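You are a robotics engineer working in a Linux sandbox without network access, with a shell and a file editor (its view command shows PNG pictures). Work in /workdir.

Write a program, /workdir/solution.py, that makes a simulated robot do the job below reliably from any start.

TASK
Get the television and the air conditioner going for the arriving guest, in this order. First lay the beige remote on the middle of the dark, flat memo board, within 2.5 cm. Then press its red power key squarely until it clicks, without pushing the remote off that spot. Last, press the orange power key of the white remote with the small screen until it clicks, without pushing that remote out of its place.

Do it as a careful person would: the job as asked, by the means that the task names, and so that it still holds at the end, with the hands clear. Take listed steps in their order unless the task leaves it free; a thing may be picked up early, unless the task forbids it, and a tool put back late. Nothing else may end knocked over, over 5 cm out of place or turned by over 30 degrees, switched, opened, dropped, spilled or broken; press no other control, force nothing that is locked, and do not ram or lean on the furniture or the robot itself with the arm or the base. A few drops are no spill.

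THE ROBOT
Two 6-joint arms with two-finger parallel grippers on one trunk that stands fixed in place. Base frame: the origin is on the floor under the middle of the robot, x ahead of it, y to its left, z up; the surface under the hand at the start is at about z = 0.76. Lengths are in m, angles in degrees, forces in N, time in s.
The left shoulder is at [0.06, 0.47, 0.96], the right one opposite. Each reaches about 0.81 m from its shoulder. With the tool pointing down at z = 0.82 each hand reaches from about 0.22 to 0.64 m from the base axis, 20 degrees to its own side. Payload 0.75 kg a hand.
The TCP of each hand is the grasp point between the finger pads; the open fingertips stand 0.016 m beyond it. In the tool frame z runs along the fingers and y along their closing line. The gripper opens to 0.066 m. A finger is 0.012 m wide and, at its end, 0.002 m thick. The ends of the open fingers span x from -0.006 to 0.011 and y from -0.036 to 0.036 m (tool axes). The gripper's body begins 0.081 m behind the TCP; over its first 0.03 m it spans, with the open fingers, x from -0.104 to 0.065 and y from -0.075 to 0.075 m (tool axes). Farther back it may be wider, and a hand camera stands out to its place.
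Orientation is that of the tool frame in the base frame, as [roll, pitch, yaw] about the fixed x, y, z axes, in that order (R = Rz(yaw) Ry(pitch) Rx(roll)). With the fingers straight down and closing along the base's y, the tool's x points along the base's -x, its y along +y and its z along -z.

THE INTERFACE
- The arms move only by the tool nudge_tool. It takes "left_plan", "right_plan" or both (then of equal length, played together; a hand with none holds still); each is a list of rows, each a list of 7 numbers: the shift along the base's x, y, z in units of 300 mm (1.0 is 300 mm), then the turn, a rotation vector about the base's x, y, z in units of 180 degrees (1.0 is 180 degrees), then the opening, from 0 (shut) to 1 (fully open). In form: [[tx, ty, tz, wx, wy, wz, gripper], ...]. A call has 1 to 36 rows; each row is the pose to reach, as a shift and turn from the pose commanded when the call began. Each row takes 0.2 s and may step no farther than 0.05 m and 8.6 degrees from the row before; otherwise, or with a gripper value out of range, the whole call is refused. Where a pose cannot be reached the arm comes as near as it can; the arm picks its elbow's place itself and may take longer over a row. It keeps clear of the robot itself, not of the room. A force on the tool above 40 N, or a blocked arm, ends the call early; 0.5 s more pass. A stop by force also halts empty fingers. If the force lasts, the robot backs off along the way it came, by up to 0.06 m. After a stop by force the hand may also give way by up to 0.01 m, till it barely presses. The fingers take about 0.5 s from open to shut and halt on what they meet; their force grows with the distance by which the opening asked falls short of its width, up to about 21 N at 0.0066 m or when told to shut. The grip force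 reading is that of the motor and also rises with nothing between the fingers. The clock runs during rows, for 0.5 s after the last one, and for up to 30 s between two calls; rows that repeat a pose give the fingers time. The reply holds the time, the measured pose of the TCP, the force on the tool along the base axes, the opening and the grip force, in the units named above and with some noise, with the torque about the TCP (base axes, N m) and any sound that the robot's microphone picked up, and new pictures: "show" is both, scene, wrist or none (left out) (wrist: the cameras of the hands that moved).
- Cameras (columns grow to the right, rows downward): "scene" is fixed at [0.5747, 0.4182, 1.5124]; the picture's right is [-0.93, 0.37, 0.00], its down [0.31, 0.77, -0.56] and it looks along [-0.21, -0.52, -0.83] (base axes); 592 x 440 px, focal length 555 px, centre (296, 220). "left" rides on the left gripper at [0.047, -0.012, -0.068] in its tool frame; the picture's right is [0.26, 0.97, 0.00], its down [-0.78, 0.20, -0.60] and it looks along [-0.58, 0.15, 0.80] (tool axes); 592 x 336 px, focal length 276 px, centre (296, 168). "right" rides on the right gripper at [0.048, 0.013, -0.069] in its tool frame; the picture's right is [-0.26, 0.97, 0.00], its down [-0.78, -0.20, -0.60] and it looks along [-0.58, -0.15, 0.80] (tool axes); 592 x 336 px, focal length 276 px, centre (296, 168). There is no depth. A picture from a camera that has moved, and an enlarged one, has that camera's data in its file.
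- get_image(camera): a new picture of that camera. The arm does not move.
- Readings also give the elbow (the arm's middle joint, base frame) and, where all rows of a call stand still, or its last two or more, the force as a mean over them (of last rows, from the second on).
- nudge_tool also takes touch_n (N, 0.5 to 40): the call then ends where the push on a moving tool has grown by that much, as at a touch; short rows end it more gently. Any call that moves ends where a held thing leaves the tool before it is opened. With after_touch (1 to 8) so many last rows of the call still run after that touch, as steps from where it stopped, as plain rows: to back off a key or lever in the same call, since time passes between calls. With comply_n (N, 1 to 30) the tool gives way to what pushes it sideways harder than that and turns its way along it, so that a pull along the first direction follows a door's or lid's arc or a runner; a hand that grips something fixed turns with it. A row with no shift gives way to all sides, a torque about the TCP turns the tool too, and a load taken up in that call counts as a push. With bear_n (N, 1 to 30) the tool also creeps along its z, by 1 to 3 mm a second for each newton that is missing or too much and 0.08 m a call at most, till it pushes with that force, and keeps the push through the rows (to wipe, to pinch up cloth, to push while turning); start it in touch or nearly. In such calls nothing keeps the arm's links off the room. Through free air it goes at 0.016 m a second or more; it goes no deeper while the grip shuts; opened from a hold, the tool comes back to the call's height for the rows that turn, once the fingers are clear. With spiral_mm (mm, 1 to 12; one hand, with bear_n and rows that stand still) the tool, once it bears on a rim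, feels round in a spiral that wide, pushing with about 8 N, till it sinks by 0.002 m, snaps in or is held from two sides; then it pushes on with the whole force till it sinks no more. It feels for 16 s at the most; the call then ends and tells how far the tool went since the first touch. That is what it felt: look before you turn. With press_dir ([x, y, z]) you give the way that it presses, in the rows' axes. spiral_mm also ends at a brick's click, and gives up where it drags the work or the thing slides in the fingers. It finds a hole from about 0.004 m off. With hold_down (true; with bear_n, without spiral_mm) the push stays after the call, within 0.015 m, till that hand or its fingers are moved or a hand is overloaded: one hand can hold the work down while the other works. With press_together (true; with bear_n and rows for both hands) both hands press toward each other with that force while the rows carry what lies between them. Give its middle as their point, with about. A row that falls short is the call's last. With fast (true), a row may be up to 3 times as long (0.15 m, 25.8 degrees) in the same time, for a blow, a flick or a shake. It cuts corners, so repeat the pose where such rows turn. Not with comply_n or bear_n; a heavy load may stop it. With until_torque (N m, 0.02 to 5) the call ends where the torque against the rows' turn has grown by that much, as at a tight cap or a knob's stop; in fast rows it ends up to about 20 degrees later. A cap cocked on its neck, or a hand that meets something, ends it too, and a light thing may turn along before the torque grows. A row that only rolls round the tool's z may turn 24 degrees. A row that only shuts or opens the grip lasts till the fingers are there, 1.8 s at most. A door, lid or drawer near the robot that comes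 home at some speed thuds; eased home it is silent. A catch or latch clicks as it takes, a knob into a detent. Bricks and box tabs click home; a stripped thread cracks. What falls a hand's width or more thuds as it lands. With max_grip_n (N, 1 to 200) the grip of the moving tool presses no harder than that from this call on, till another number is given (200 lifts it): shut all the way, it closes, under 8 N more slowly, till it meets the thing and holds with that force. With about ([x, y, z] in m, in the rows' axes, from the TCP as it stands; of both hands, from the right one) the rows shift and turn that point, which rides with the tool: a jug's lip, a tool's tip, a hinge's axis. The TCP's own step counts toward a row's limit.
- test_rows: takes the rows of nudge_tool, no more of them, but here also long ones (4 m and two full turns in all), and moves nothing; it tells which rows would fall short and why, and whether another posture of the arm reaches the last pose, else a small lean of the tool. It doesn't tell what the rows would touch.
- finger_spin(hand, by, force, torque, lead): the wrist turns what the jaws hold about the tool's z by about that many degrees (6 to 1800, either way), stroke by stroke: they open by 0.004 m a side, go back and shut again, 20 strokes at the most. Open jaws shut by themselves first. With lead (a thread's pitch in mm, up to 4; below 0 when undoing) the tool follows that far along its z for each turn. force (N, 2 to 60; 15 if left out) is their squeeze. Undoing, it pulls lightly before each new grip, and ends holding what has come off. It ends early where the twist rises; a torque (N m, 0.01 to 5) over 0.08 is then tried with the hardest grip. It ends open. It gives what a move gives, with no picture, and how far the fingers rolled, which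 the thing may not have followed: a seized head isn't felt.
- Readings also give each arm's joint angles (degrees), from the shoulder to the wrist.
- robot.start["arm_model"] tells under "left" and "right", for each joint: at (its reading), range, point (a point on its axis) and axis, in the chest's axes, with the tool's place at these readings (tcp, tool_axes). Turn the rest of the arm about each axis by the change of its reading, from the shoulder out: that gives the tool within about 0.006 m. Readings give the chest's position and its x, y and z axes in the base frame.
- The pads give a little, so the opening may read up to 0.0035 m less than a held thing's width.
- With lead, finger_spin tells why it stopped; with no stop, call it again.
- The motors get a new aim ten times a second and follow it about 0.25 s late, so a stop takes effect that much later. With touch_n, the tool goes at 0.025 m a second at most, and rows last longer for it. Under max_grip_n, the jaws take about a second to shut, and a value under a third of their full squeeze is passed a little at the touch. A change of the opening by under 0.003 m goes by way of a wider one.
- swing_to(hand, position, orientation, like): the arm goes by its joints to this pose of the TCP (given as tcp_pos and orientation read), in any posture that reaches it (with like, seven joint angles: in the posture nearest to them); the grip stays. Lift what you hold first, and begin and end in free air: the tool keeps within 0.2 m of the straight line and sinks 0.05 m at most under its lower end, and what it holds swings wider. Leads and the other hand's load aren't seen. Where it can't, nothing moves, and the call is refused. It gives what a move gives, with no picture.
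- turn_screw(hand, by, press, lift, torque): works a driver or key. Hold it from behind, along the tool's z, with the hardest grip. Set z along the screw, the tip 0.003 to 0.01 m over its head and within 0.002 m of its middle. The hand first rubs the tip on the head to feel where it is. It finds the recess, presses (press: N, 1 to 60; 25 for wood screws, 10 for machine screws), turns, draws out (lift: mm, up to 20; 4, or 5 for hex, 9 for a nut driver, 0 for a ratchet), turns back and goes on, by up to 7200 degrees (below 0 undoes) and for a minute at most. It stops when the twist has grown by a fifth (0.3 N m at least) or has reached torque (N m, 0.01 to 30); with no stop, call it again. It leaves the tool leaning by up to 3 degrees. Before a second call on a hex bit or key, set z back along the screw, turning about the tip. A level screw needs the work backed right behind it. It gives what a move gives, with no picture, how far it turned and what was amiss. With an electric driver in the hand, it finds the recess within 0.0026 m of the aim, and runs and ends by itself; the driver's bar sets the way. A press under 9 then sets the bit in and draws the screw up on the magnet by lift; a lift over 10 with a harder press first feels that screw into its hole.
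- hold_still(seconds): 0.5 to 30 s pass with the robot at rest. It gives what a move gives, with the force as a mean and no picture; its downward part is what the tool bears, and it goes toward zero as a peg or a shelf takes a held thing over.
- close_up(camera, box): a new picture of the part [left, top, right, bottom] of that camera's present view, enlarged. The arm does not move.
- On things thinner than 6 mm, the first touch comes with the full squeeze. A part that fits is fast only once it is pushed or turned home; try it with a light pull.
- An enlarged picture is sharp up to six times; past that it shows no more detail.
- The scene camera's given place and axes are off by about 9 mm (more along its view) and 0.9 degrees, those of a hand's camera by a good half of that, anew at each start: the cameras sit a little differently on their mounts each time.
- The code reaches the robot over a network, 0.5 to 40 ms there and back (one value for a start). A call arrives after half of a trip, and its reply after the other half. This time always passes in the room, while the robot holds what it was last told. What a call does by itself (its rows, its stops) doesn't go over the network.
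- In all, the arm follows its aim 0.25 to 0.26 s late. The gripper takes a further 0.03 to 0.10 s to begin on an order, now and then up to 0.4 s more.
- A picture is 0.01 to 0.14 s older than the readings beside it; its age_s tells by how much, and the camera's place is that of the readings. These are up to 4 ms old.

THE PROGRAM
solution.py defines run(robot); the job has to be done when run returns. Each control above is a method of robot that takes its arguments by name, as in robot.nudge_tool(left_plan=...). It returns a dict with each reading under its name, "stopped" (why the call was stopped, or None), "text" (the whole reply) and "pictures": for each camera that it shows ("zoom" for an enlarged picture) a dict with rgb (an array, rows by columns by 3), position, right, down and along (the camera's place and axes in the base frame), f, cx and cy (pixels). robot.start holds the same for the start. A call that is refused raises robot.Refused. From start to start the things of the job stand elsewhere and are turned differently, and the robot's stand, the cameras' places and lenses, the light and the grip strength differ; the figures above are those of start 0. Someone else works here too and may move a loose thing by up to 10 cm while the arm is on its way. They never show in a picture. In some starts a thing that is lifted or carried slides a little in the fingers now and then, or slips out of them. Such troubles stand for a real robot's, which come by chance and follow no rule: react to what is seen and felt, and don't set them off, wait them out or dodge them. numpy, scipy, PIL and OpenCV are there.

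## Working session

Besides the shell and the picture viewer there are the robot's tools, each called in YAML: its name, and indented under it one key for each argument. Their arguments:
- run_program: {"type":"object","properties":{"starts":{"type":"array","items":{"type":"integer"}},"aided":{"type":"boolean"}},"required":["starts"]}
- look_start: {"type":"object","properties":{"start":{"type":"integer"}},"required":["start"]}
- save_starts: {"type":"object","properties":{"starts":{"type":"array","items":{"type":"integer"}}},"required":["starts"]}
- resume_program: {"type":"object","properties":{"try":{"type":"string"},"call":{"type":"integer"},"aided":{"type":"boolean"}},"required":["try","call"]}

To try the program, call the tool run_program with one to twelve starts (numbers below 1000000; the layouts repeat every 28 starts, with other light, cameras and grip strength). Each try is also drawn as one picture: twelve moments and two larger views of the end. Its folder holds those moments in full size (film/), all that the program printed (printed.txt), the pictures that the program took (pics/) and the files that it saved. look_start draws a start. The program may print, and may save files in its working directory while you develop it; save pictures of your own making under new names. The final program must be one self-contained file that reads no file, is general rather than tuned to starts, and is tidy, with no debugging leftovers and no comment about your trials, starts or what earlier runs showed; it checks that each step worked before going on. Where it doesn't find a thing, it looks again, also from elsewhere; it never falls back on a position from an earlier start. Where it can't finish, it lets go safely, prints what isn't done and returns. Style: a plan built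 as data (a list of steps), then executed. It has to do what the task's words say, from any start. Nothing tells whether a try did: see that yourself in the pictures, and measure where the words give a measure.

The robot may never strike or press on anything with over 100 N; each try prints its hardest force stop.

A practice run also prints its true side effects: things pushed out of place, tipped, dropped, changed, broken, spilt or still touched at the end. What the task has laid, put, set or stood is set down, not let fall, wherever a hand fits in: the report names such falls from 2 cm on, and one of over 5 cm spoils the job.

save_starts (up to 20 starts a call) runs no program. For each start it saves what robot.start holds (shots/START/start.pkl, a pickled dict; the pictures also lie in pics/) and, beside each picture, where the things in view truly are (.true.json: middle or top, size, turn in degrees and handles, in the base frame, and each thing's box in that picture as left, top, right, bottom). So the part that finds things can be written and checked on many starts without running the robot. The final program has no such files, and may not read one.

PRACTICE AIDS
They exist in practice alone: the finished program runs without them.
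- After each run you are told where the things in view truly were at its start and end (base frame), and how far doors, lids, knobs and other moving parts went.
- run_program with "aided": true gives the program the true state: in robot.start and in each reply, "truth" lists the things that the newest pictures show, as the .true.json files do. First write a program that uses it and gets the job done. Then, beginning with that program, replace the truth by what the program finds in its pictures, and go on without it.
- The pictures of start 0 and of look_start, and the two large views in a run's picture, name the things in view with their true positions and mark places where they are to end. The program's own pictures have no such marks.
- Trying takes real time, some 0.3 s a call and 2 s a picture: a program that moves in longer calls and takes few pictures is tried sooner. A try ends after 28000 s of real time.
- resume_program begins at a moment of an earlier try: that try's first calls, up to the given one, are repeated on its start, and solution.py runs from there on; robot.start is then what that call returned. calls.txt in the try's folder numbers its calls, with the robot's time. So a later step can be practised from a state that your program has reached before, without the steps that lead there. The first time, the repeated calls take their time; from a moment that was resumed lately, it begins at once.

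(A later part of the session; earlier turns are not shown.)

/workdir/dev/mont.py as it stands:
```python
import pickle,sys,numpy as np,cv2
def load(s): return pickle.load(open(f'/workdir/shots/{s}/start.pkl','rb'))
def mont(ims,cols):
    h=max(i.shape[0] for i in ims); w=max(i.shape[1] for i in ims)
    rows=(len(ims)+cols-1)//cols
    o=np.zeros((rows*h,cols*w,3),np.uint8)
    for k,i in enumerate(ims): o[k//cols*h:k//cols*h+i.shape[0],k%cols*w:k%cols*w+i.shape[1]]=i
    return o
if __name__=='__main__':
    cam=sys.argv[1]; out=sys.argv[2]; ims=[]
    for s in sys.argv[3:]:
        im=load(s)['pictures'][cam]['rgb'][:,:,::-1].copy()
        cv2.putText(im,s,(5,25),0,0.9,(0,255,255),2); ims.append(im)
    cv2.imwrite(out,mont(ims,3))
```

View /workdir/dev/m1.png

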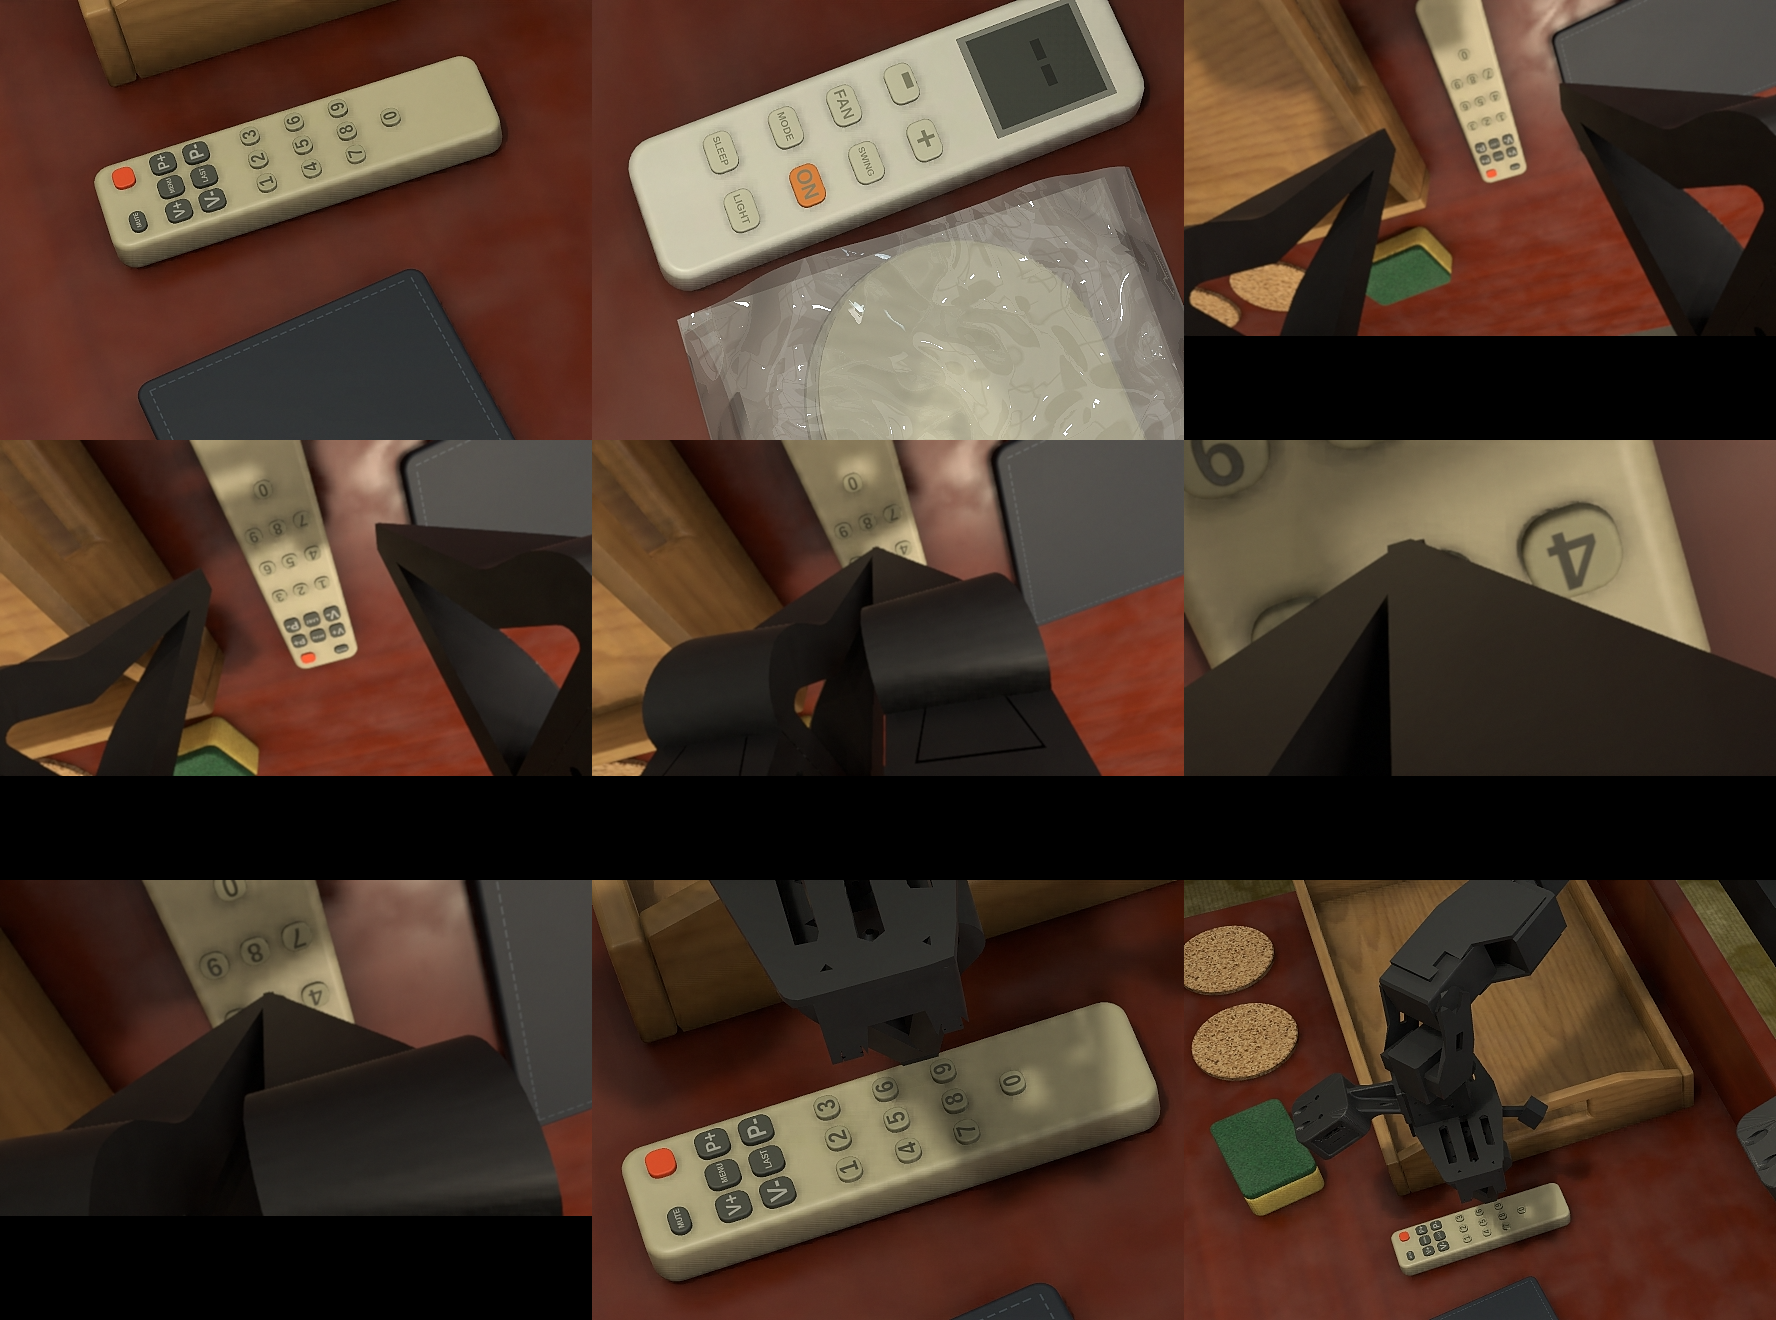

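```bash
cd /workdir; cat > dev/ex.py <<'E'
import pickle, numpy as np
from scipy.spatial.transform import Rotation as Rot
class Ex:
    def __init__(s,robot):
        s.robot=robot; s.LOG=[('start',{},dict(robot.start))]; s.cur=robot.start
        s.T={t['name']:t for t in robot.start.get('truth',[])}
    def call(s,name,**k):
        r=getattr(s.robot,name)(**k); s.LOG.append((name,k,dict(r)))
        if 'right_tcp_pos' in r or 'left_tcp_pos' in r: s.cur={**s.cur,**r}
        return r
    def go(s,hand,pos,R,grip,show='none',hold=0,step=0.03,quiet=False,**k):
        c=s.cur
        p0=np.array(c[hand+'_tcp_pos']); R0=Rot.from_euler('xyz',c[hand+'_orientation'],degrees=True)
        dp=np.array(pos)-p0; w=(R*R0.inv()).as_rotvec()
        n=int(max(1,np.ceil(np.linalg.norm(dp)/step),np.ceil(np.degrees(np.linalg.norm(w))/6)))
        rows=[list(dp*(i+1)/n/0.3)+list(w*(i+1)/n/np.pi)+[grip] for i in range(n)]
        rows+=[rows[-1]]*hold
        r=s.call('nudge_tool',**{hand+'_plan':rows},show=show,**k)
        e=np.array(r[hand+'_tcp_pos'])-pos
        if not quiet: print('go',np.round(pos,4),'err mm',np.round(e*1000,1),'rot',np.round(np.degrees((Rot.from_euler('xyz',r[hand+'_orientation'],degrees=True)*R.inv()).as_rotvec()),1),'F',r[hand+'_wrist_force'],r['stopped'],r['clock'],r[hand+'_joint angles'])
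        return r
    def zoom(s,pt,half):
        p=s.robot.start['pictures']['scene']; d=np.array(pt)-p['position']
        u=p['cx']+p['f']*(d@p['right'])/(d@p['along']); v=p['cy']+p['f']*(d@p['down'])/(d@p['along'])
        hv=half*440/592
        u=np.clip(u,half,592-half); v=np.clip(v,hv,440-hv)
        return s.call('close_up',camera='scene',box=[int(u-half),int(v-hv),int(u+half),int(v+hv)])
    def save(s): pickle.dump(s.LOG,open('log.pkl','wb'))
def ori(az,lean,spin=0):
    down=Rot.from_euler('xyz',[180,0,180],degrees=True)
    return Rot.from_euler('z',az,degrees=True)*Rot.from_euler('y',-lean,degrees=True)*down*Rot.from_euler('z',spin,degrees=True)
E
cat > solution.py <<'E'
import sys; sys.path.insert(0,'/workdir/dev')
from ex import *
def run(robot):
    e=Ex(robot)
    try:
        cam=robot.start['pictures']['scene']['position']
        P=np.array([0.60,-0.10,0.93])
        mid=P+[-0.04,0,0.03]
        v=mid-cam; v/=np.linalg.norm(v)
        az=np.degrees(np.arctan2(-v[1],-v[0])); lean=np.degrees(np.arcsin(-v[2]))
        print(az,lean)
        e.go('left',[0.3,0.3,1.08],ori(0,0),1)
        for spin,g in [(0,1),(0,0.6),(0,0),(90,0),(180,1)]:
            R=ori(az,lean,-spin)
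            e.go('right',P,R,g); e.go('right',P,R,g,hold=2,show='scene')
            e.zoom(P+R.apply([0,0,-0.04]),100)
        e.zoom([0.46,-0.26,0.79],120)
        e.zoom([0.32,0.05,0.83],120)
    finally: e.save()
E
python3 dev/mont.py scene dev/m1.png 21 23 25
```

```text
(no output)
```

run_program:
  starts: [3]

```text
start 3: the program ran to its end; ended at 20 s after 18 calls; force stops 0; side effects: none; picture: runs/004_start3/film.png
truly, at the start (base frame, m): TV remote middle [0.442, -0.185, 0.768], turned 90.0 degrees; memo board middle [0.424, -0.035, 0.764], turned 179.0 degrees; TV power key middle [0.505, -0.196, 0.776], slid to -0.0 (shut 0.0, open 0.002); air conditioner power key middle [0.543, 0.091, 0.778], slid to -0.0 (shut 0.0, open 0.002); air conditioner remote middle [0.573, 0.081, 0.769], turned -125.0 degrees; lid middle [0.35, 0.17, 0.931], turned 70.0 degrees; lid middle [0.345, 0.24, 0.931], turned 85.0 degrees; night light middle [0.315, 0.01, 0.835], turned 90.0 degrees; TV remote key 0 middle [0.406, -0.185, 0.776], slid to -0.0 (shut 0.0, open 0.002); TV remote key 9 middle [0.423, -0.197, 0.776], slid to -0.0 (shut 0.0, open 0.002); TV remote key 8 middle [0.423, -0.185, 0.776], slid to -0.0 (shut 0.0, open 0.002); water bottle middle [0.35, 0.17, 0.847], turned 70.0 degrees; TV remote key 6 middle [0.44, -0.197, 0.776], slid to -0.0 (shut 0.0, open 0.002); TV remote key 7 middle [0.423, -0.174, 0.776], slid to -0.0 (shut 0.0, open 0.002); TV remote key 5 middle [0.44, -0.185, 0.776], slid to -0.0 (shut 0.0, open 0.002); TV remote key 3 middle [0.457, -0.197, 0.776], slid to -0.0 (shut 0.0, open 0.002)
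truly, at the end (base frame, m): TV remote middle [0.442, -0.185, 0.768], turned 90.0 degrees; memo board middle [0.424, -0.035, 0.764], turned 179.0 degrees; TV power key middle [0.505, -0.196, 0.776], slid to -0.0 (shut 0.0, open 0.002); air conditioner power key middle [0.543, 0.091, 0.778], slid to -0.0 (shut 0.0, open 0.002); air conditioner remote middle [0.573, 0.081, 0.769], turned -125.0 degrees; lid middle [0.35, 0.31, 0.931], turned 100.0 degrees; lid middle [0.345, 0.24, 0.931], turned 85.0 degrees; lid middle [0.345, 0.38, 0.931], turned 115.0 degrees; TV mute key middle [0.505, -0.175, 0.776], slid to -0.0 (shut 0.0, open 0.002); volume up key middle [0.49, -0.174, 0.776], slid to -0.0 (shut 0.0, open 0.002); lid middle [0.35, 0.17, 0.931], turned 70.0 degrees; TV menu key middle [0.49, -0.185, 0.776], slid to -0.0 (shut 0.0, open 0.002); volume down key middle [0.478, -0.174, 0.776], slid to -0.0 (shut 0.0, open 0.002); channel up key middle [0.49, -0.197, 0.776], slid to -0.0 (shut 0.0, open 0.002); last channel key middle [0.478, -0.185, 0.776], slid to -0.0 (shut 0.0, open 0.002); channel down key middle [0.478, -0.197, 0.776], slid to -0.0 (shut 0.0, open 0.002)
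truly, parts that move: TV power key slides from 0 (shut) to 2 (open) mm: -0 at the start, -0 to -0 on the way, -0 at the end; air conditioner power key slides from 0 (shut) to 2 (open) mm: -0 at the start, -0 to -0 on the way, -0 at the end; TV remote key 0 slides from 0 (shut) to 2 (open) mm: -0 at the start, -0 to -0 on the way, -0 at the end; TV remote key 9 slides from 0 (shut) to 2 (open) mm: -0 at the start, -0 to -0 on the way, -0 at the end; TV remote key 8 slides from 0 (shut) to 2 (open) mm: -0 at the start, -0 to -0 on the way, -0 at the end; TV remote key 6 slides from 0 (shut) to 2 (open) mm: -0 at the start, -0 to -0 on the way, -0 at the end; TV remote key 7 slides from 0 (shut) to 2 (open) mm: -0 at the start, -0 to -0 on the way, -0 at the end; TV remote key 5 slides from 0 (shut) to 2 (open) mm: -0 at the start, -0 to -0 on the way, -0 at the end
-3.150988582203104 49.626437877076846
go [0.3  0.3  1.08] err mm [ 2.7 -2.7  0.7] rot [-0.3  0.5 -0.1] F [9.5, -8.2, 4.4] None 2.1 [35.1, -11.4, 0.0, 98.6, 0.5, 93.1, 35.0]
go [ 0.6  -0.1   0.93] err mm [-2.7 -3.5 -5.2] rot [-0.6  0.7  0.1] F [-13.5, -13.4, 0.7] None 4.9 [44.1, 43.7, 0.0, 61.8, -48.3, 48.3, 71.7]
go [ 0.6  -0.1   0.93] err mm [2.2 2.2 0.3] rot [ 0.2 -0.5  0.2] F [-15.7, -17.0, 0.0] None 6.0 [44.3, 44.5, 0.0, 59.7, -48.6, 48.4, 71.9]
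go [ 0.6  -0.1   0.93] err mm [ 1.8  2.7 -0.3] rot [ 0.2 -0.4  0.2] F [3.9, 4.1, 2.5] None 6.8 [44.3, 44.5, 0.0, 59.7, -48.6, 48.4, 72.0]
go [ 0.6  -0.1   0.93] err mm [-1.4 -0.3 -7.9] rot [-0.4  0.4  0.1] F [8.7, 8.9, -0.2] None 7.9 [44.3, 44.5, 0.0, 60.8, -48.5, 48.4, 72.0]
go [ 0.6  -0.1   0.93] err mm [-1.7 -0.4 -8.2] rot [-0.6  0.7  0.3] F [-5.1, -5.1, -4.0] None 9.2 [44.3, 44.5, 0.0, 60.8, -48.3, 48.5, 71.6]
go [ 0.6  -0.1   0.93] err mm [-0.4 -0.3 -3.6] rot [-0.6  0.5 -0.1] F [-3.6, -3.7, -6.1] None 10.4 [44.3, 44.5, 0.0, 60.0, -48.0, 49.3, 71.2]
go [ 0.6  -0.1   0.93] err mm [ 0.5 -1.  -2.5] rot [0.8 3.2 0.4] F [-2.7, -2.3, -6.8] None 14.1 [43.4, 44.5, 0.0, 58.5, -42.9, 49.7, -23.0]
go [ 0.6  -0.1   0.93] err mm [ 2.8 -1.3 -0.8] rot [0.  0.2 0.3] F [18.8, 17.7, -2.7] None 15.2 [43.9, 44.4, 0.0, 59.8, -47.7, 48.5, -19.2]
go [ 0.6  -0.1   0.93] err mm [-2.5  0.7  1.1] rot [1.  3.5 0.5] F [-3.0, -3.4, -5.0] None 18.8 [43.7, 44.0, 0.0, 58.6, -42.3, 49.9, -113.3]
go [ 0.6  -0.1   0.93] err mm [ 2.1 -0.4  6.4] rot [-0.  -0.5 -0.2] F [14.3, 14.0, -0.2] None 19.9 [44.2, 43.9, 0.0, 59.6, -48.4, 49.2, -108.6]
```

View /workdir/dev/m1.png

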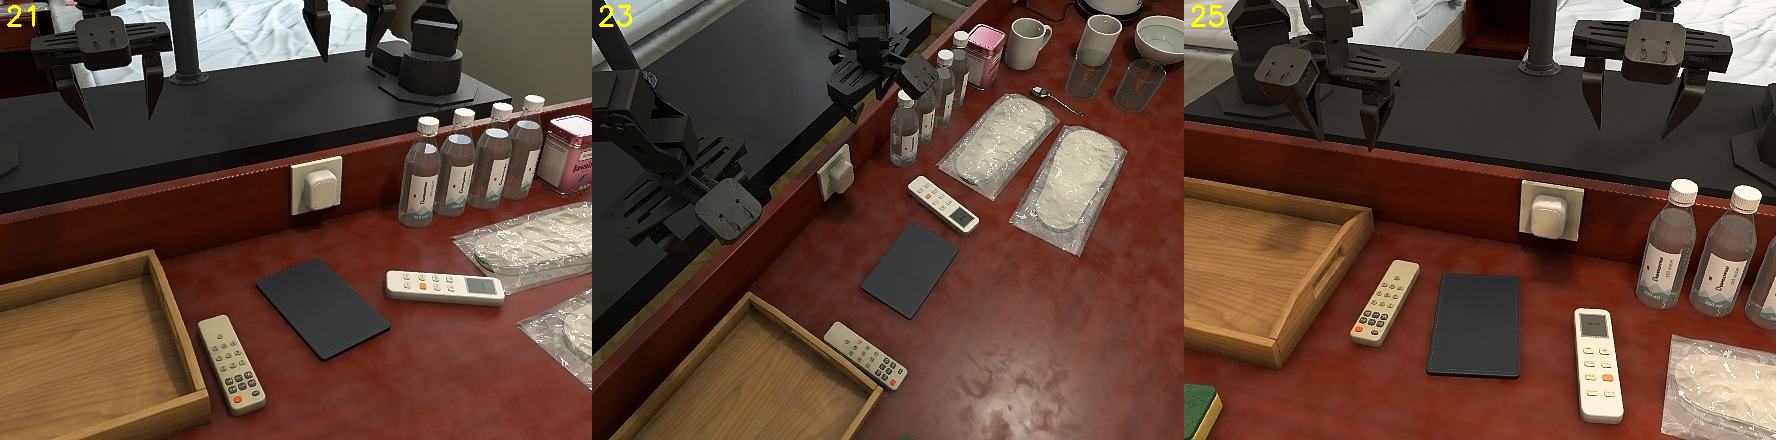

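```bash
cd /workdir; cat > dev/grip.py <<'E'
import pickle,numpy as np,cv2
from scipy.spatial.transform import Rotation as Rot
from mont import mont
L=pickle.load(open('runs/004_start3/log.pkl','rb'))
ims=[];last=None;k=0
for n,a,r in L:
    if n=='nudge_tool': last=r
    if n=='close_up':
        p=r['pictures']['zoom']; im=p['rgb'][:,:,::-1].astype(np.float32)
        im=(255*(im/255)**0.6).astype(np.uint8)
        if k<5:
            R=Rot.from_euler('xyz',last['right_orientation'],degrees=True); t=np.array(last['right_tcp_pos'])
            ax=0 if k==3 else 1
            # rectify on the tool's plane: 4 px per mm
            U,V=np.meshgrid((np.arange(592)-296)/3.2e3,(np.arange(440)-360)/3.2e3)
            P=np.zeros(U.shape+(3,)); P[...,ax]=U; P[...,2]=V
            d=R.apply(P.reshape(-1,3))+t-p['position']
            u=p['cx']+p['f']*(d@p['right'])/(d@p['along']); v=p['cy']+p['f']*(d@p['down'])/(d@p['along'])
            im=cv2.remap(im,u.reshape(U.shape).astype(np.float32),v.reshape(U.shape).astype(np.float32),cv2.INTER_LINEAR)
            for x in range(296%32,592,32):
                for y in range(360%32,440,32): cv2.circle(im,(x,y),1,(0,255,255),-1)
            cv2.circle(im,(296,360),4,(0,255,0),1)
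        ims.append(im);k+=1
cv2.imwrite('dev/m1.png',mont([ims[i] for i in (0,2,3,4,5,6)],3))
E
python3 dev/grip.py
```

```text
(no output)
```

View /workdir/dev/m1.png

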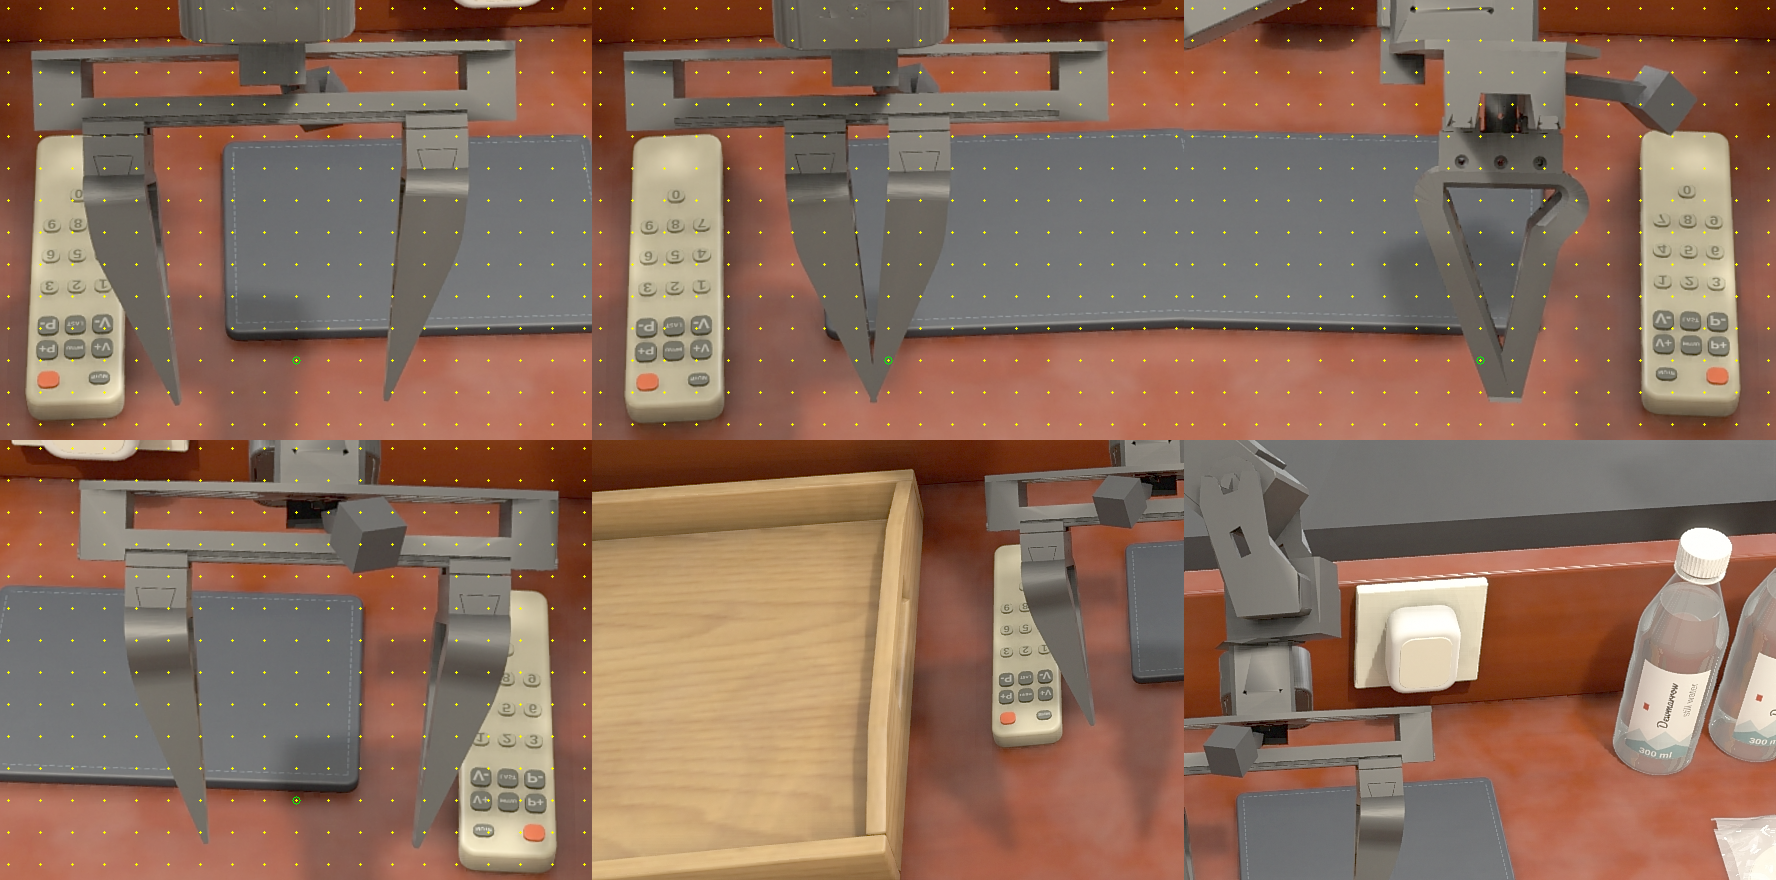

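```bash
cd /workdir; cat > solution.py <<'E'
import sys; sys.path.insert(0,'/workdir/dev')
from ex import *
def run(robot):
    e=Ex(robot); rng=np.random.default_rng(0)
    try:
        T=e.T
        tv=np.array(T['TV remote']['centre']); ac=np.array(T['air conditioner remote']['centre'])
        e.zoom(tv,55); e.zoom(ac,55)
        e.zoom(tv+[0.05,0,0],49); e.zoom(ac,49)
        def raw(hand,d,g,show='none'):
            return e.call('nudge_tool',**{hand+'_plan':[list(np.array(d)/0.3)+[0,0,0,g]]},show=show)
        for hand,c in (('right',tv),('left',ac)):
            for off,az,lean,spin in [([0,0,0.14],0,0,0),([0.02,0,0.08],0,10,0),([0.0,0,0.04],0,20,0),([0.07,0,0.06],0,25,0)]:
                R=ori(az,lean,spin)
                e.go(hand,c+off,R,1); e.go(hand,c+off,R,1,show='wrist')
                e.call('close_up',camera=hand,box=[148,20,444,188])
            for g in (1,0.7,0.35,0):
                e.call('nudge_tool',**{hand+'_plan':[[0,0,0,0,0,0,g]]*3},show='wrist')
                e.call('close_up',camera=hand,box=[180,60,420,196])
            e.call('close_up',camera=hand,box=[246,80,346,136])
            k=0
            for ax in (2,0,1):
                for sgn,n in ((1,8),(-1,14),(1,6)):
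                    for i in range(n):
                        d=np.zeros(3); d[ax]=sgn*0.0015
                        raw(hand,d,0,show='wrist' if i%2==1 and hand=='right' else 'none')
            e.go(hand,c+[-0.05,0,0.2],ori(0,0),1)
            if hand=='right': e.go(hand,[0.4,-0.35,1.0],ori(0,0),1)
    finally: e.save()
E
```

```text
(no output)
```

run_program:
  starts: [6]
  aided: true

```text
start 6: the program ran to its end; ended at 160 s after 217 calls; force stops 0; side effects: none; picture: runs/005_start6/film.png
truly, at the start (base frame, m): TV remote middle [0.523, -0.131, 0.768], turned 90.0 degrees; memo board middle [0.515, -0.003, 0.764], turned -110.0 degrees; TV power key middle [0.586, -0.141, 0.776], slid to -0.0 (shut 0.0, open 0.002); air conditioner power key middle [0.489, 0.115, 0.778], slid to -0.0 (shut 0.0, open 0.002); air conditioner remote middle [0.517, 0.129, 0.769], turned -82.0 degrees; lid middle [0.4, 0.22, 0.931], turned 70.0 degrees; lid middle [0.395, 0.29, 0.931], turned 85.0 degrees; water bottle middle [0.4, 0.22, 0.847], turned 70.0 degrees; night light middle [0.365, 0.06, 0.835], turned 90.0 degrees; water bottle middle [0.395, 0.29, 0.847], turned 85.0 degrees; sleep key middle [0.465, 0.131, 0.778], slid to -0.0 (shut 0.0, open 0.002); display light key middle [0.468, 0.112, 0.778], slid to -0.0 (shut 0.0, open 0.002); mode key middle [0.486, 0.134, 0.778], slid to -0.0 (shut 0.0, open 0.002); fan speed key middle [0.505, 0.137, 0.778], slid to -0.0 (shut 0.0, open 0.002); swing key middle [0.507, 0.118, 0.778], slid to -0.0 (shut 0.0, open 0.002); TV remote key 0 middle [0.487, -0.131, 0.776], slid to -0.0 (shut 0.0, open 0.002)
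truly, at the end (base frame, m): TV remote middle [0.523, -0.131, 0.768], turned 90.0 degrees; memo board middle [0.515, -0.003, 0.764], turned -110.0 degrees; TV power key middle [0.586, -0.141, 0.776], slid to -0.0 (shut 0.0, open 0.002); air conditioner power key middle [0.489, 0.115, 0.778], slid to -0.0 (shut 0.0, open 0.002); air conditioner remote middle [0.517, 0.129, 0.769], turned -82.0 degrees; lid middle [0.4, 0.22, 0.931], turned 70.0 degrees; water bottle middle [0.4, 0.22, 0.847], turned 70.0 degrees; night light middle [0.365, 0.06, 0.835], turned 90.0 degrees; sleep key middle [0.465, 0.131, 0.778], slid to -0.0 (shut 0.0, open 0.002); display light key middle [0.468, 0.112, 0.778], slid to -0.0 (shut 0.0, open 0.002); mode key middle [0.486, 0.134, 0.778], slid to -0.0 (shut 0.0, open 0.002); lid middle [0.395, 0.29, 0.931], turned 85.0 degrees; fan speed key middle [0.505, 0.137, 0.778], slid to -0.0 (shut 0.0, open 0.002); swing key middle [0.507, 0.118, 0.778], slid to -0.0 (shut 0.0, open 0.002); cooler key middle [0.523, 0.14, 0.778], slid to -0.0 (shut 0.0, open 0.002); warmer key middle [0.526, 0.121, 0.778], slid to -0.0 (shut 0.0, open 0.002)
truly, parts that move: TV power key slides from 0 (shut) to 2 (open) mm: -0 at the start, -0 to -0 on the way, -0 at the end; air conditioner power key slides from 0 (shut) to 2 (open) mm: -0 at the start, -0 to -0 on the way, -0 at the end; sleep key slides from 0 (shut) to 2 (open) mm: -0 at the start, -0 to -0 on the way, -0 at the end; display light key slides from 0 (shut) to 2 (open) mm: -0 at the start, -0 to -0 on the way, -0 at the end; mode key slides from 0 (shut) to 2 (open) mm: -0 at the start, -0 to -0 on the way, -0 at the end; fan speed key slides from 0 (shut) to 2 (open) mm: -0 at the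 start, -0 to -0 on the way, -0 at the end; swing key slides from 0 (shut) to 2 (open) mm: -0 at the start, -0 to -0 on the way, -0 at the end; TV remote key 0 slides from 0 (shut) to 2 (open) mm: -0 at the start, -0 to -0 on the way, -0 at the end
0.3] rot [-0.  -0.1 -0. ] F [-24.5, -18.1, -4.0] None 2.9 [36.2, 52.9, 0.0, 34.5, 0.0, 92.6, 36.2]
go [ 0.543 -0.131  0.848] err mm [ -2.3  -5.7 -23.2] rot [-1.2  2.  -0.1] F [24.7, 17.7, -5.2] None 4.1 [36.7, 52.5, 0.0, 51.6, -6.1, 70.4, 38.4]
go [ 0.543 -0.131  0.848] err mm [-0.1 -0.5 -3.7] rot [-0.3  0.2 -0.1] F [1.6, 0.8, -6.8] None 4.8 [37.1, 50.6, 0.0, 51.5, -6.5, 70.4, 38.9]
go [ 0.523 -0.131  0.808] err mm [0.9 0.3 6. ] rot [ 0.2 -0.3  0.4] F [17.8, 14.4, -6.0] None 6.0 [40.6, 43.9, 0.0, 72.5, -17.1, 49.0, 49.8]
go [ 0.523 -0.131  0.808] err mm [0.2 0.2 3.3] rot [ 0.5 -0.7  0.2] F [9.6, 7.5, -5.5] None 7.0 [40.7, 43.9, 0.0, 73.2, -17.4, 48.0, 50.5]
go [ 0.593 -0.131  0.828] err mm [-1.9  3.1 15.4] rot [ 0.9 -0.8 -0.1] F [-18.6, -13.9, 2.2] None 8.2 [37.4, 50.8, 0.0, 54.8, -18.1, 54.4, 45.5]
go [ 0.593 -0.131  0.828] err mm [1.2 0.8 0.1] rot [ 0.1 -0.3  0. ] F [-20.5, -14.1, 2.2] None 8.9 [37.1, 52.8, 0.0, 53.6, -18.4, 54.3, 45.3]
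go [ 0.473 -0.131  0.968] err mm [ 6.   3.2 -6.6] rot [-1.1  0.3 -0.3] F [-0.4, -0.7, -7.9] None 79.7 [39.5, 41.9, 0.0, 44.6, -0.6, 94.4, 39.7]
go [ 0.4  -0.35  1.  ] err mm [ 1.   5.  18.1] rot [ 1.2 -0.5 -0.3] F [14.1, 6.2, 3.9] None 81.8 [19.6, 0.7, 0.0, 97.3, 1.0, 81.2, 19.7]
go [0.517 0.129 0.909] err mm [-3.   0.4  1.2] rot [-0.4 -0.1 -0.2] F [-23.0, 16.5, -4.1] None 83.5 [36.8, 49.3, 0.0, 40.8, 0.3, 89.6, 36.5]
go [0.517 0.129 0.909] err mm [ 0.3 -0.6  0.1] rot [-0.1  0.   0. ] F [-25.1, 17.4, -4.4] None 84.2 [36.7, 51.0, 0.0, 37.8, 0.1, 91.2, 36.7]
go [0.537 0.129 0.849] err mm [-0.2  3.5 -8.1] rot [0.6 0.7 0.2] F [12.4, -9.4, 0.8] None 85.4 [37.4, 49.9, 0.0, 53.6, -6.5, 69.7, 39.3]
go [0.537 0.129 0.849] err mm [-0.6  2.1 -8.7] rot [0.4 0.7 0.1] F [0.2, 0.8, -3.6] None 86.2 [37.5, 49.9, 0.0, 53.6, -6.3, 69.5, 39.3]
go [0.517 0.129 0.809] err mm [-1.4  0.  -4.5] rot [ 0.6  0.5 -0.3] F [16.0, -14.9, -6.6] None 87.2 [41.4, 44.5, 0.0, 73.2, -17.4, 49.0, 50.8]
go [0.517 0.129 0.809] err mm [-0.2 -0.7  0. ] rot [-0.  -0.4 -0.3] F [16.6, -14.5, -6.2] None 87.9 [41.4, 43.8, 0.0, 73.8, -17.8, 48.2, 51.3]
go [0.587 0.129 0.829] err mm [ 0.5 -4.  19.7] rot [-1.7 -1.4 -0.1] F [-18.8, 14.8, 1.2] None 89.1 [37.7, 49.3, 0.0, 56.8, -18.2, 53.0, 46.2]
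go [0.587 0.129 0.829] err mm [ 0.5 -1.4  1.3] rot [-0.  -0.2 -0.1] F [-19.7, 13.9, 1.1] None 89.8 [37.7, 51.8, 0.0, 55.2, -18.6, 54.1, 46.0]
go [0.467 0.129 0.969] err mm [  4.3   0.2 -11.7] rot [1.2 0.8 0.5] F [0.2, -1.4, -7.2] None 160.4 [39.8, 40.2, 0.0, 48.7, -0.4, 92.6, 40.2]
```

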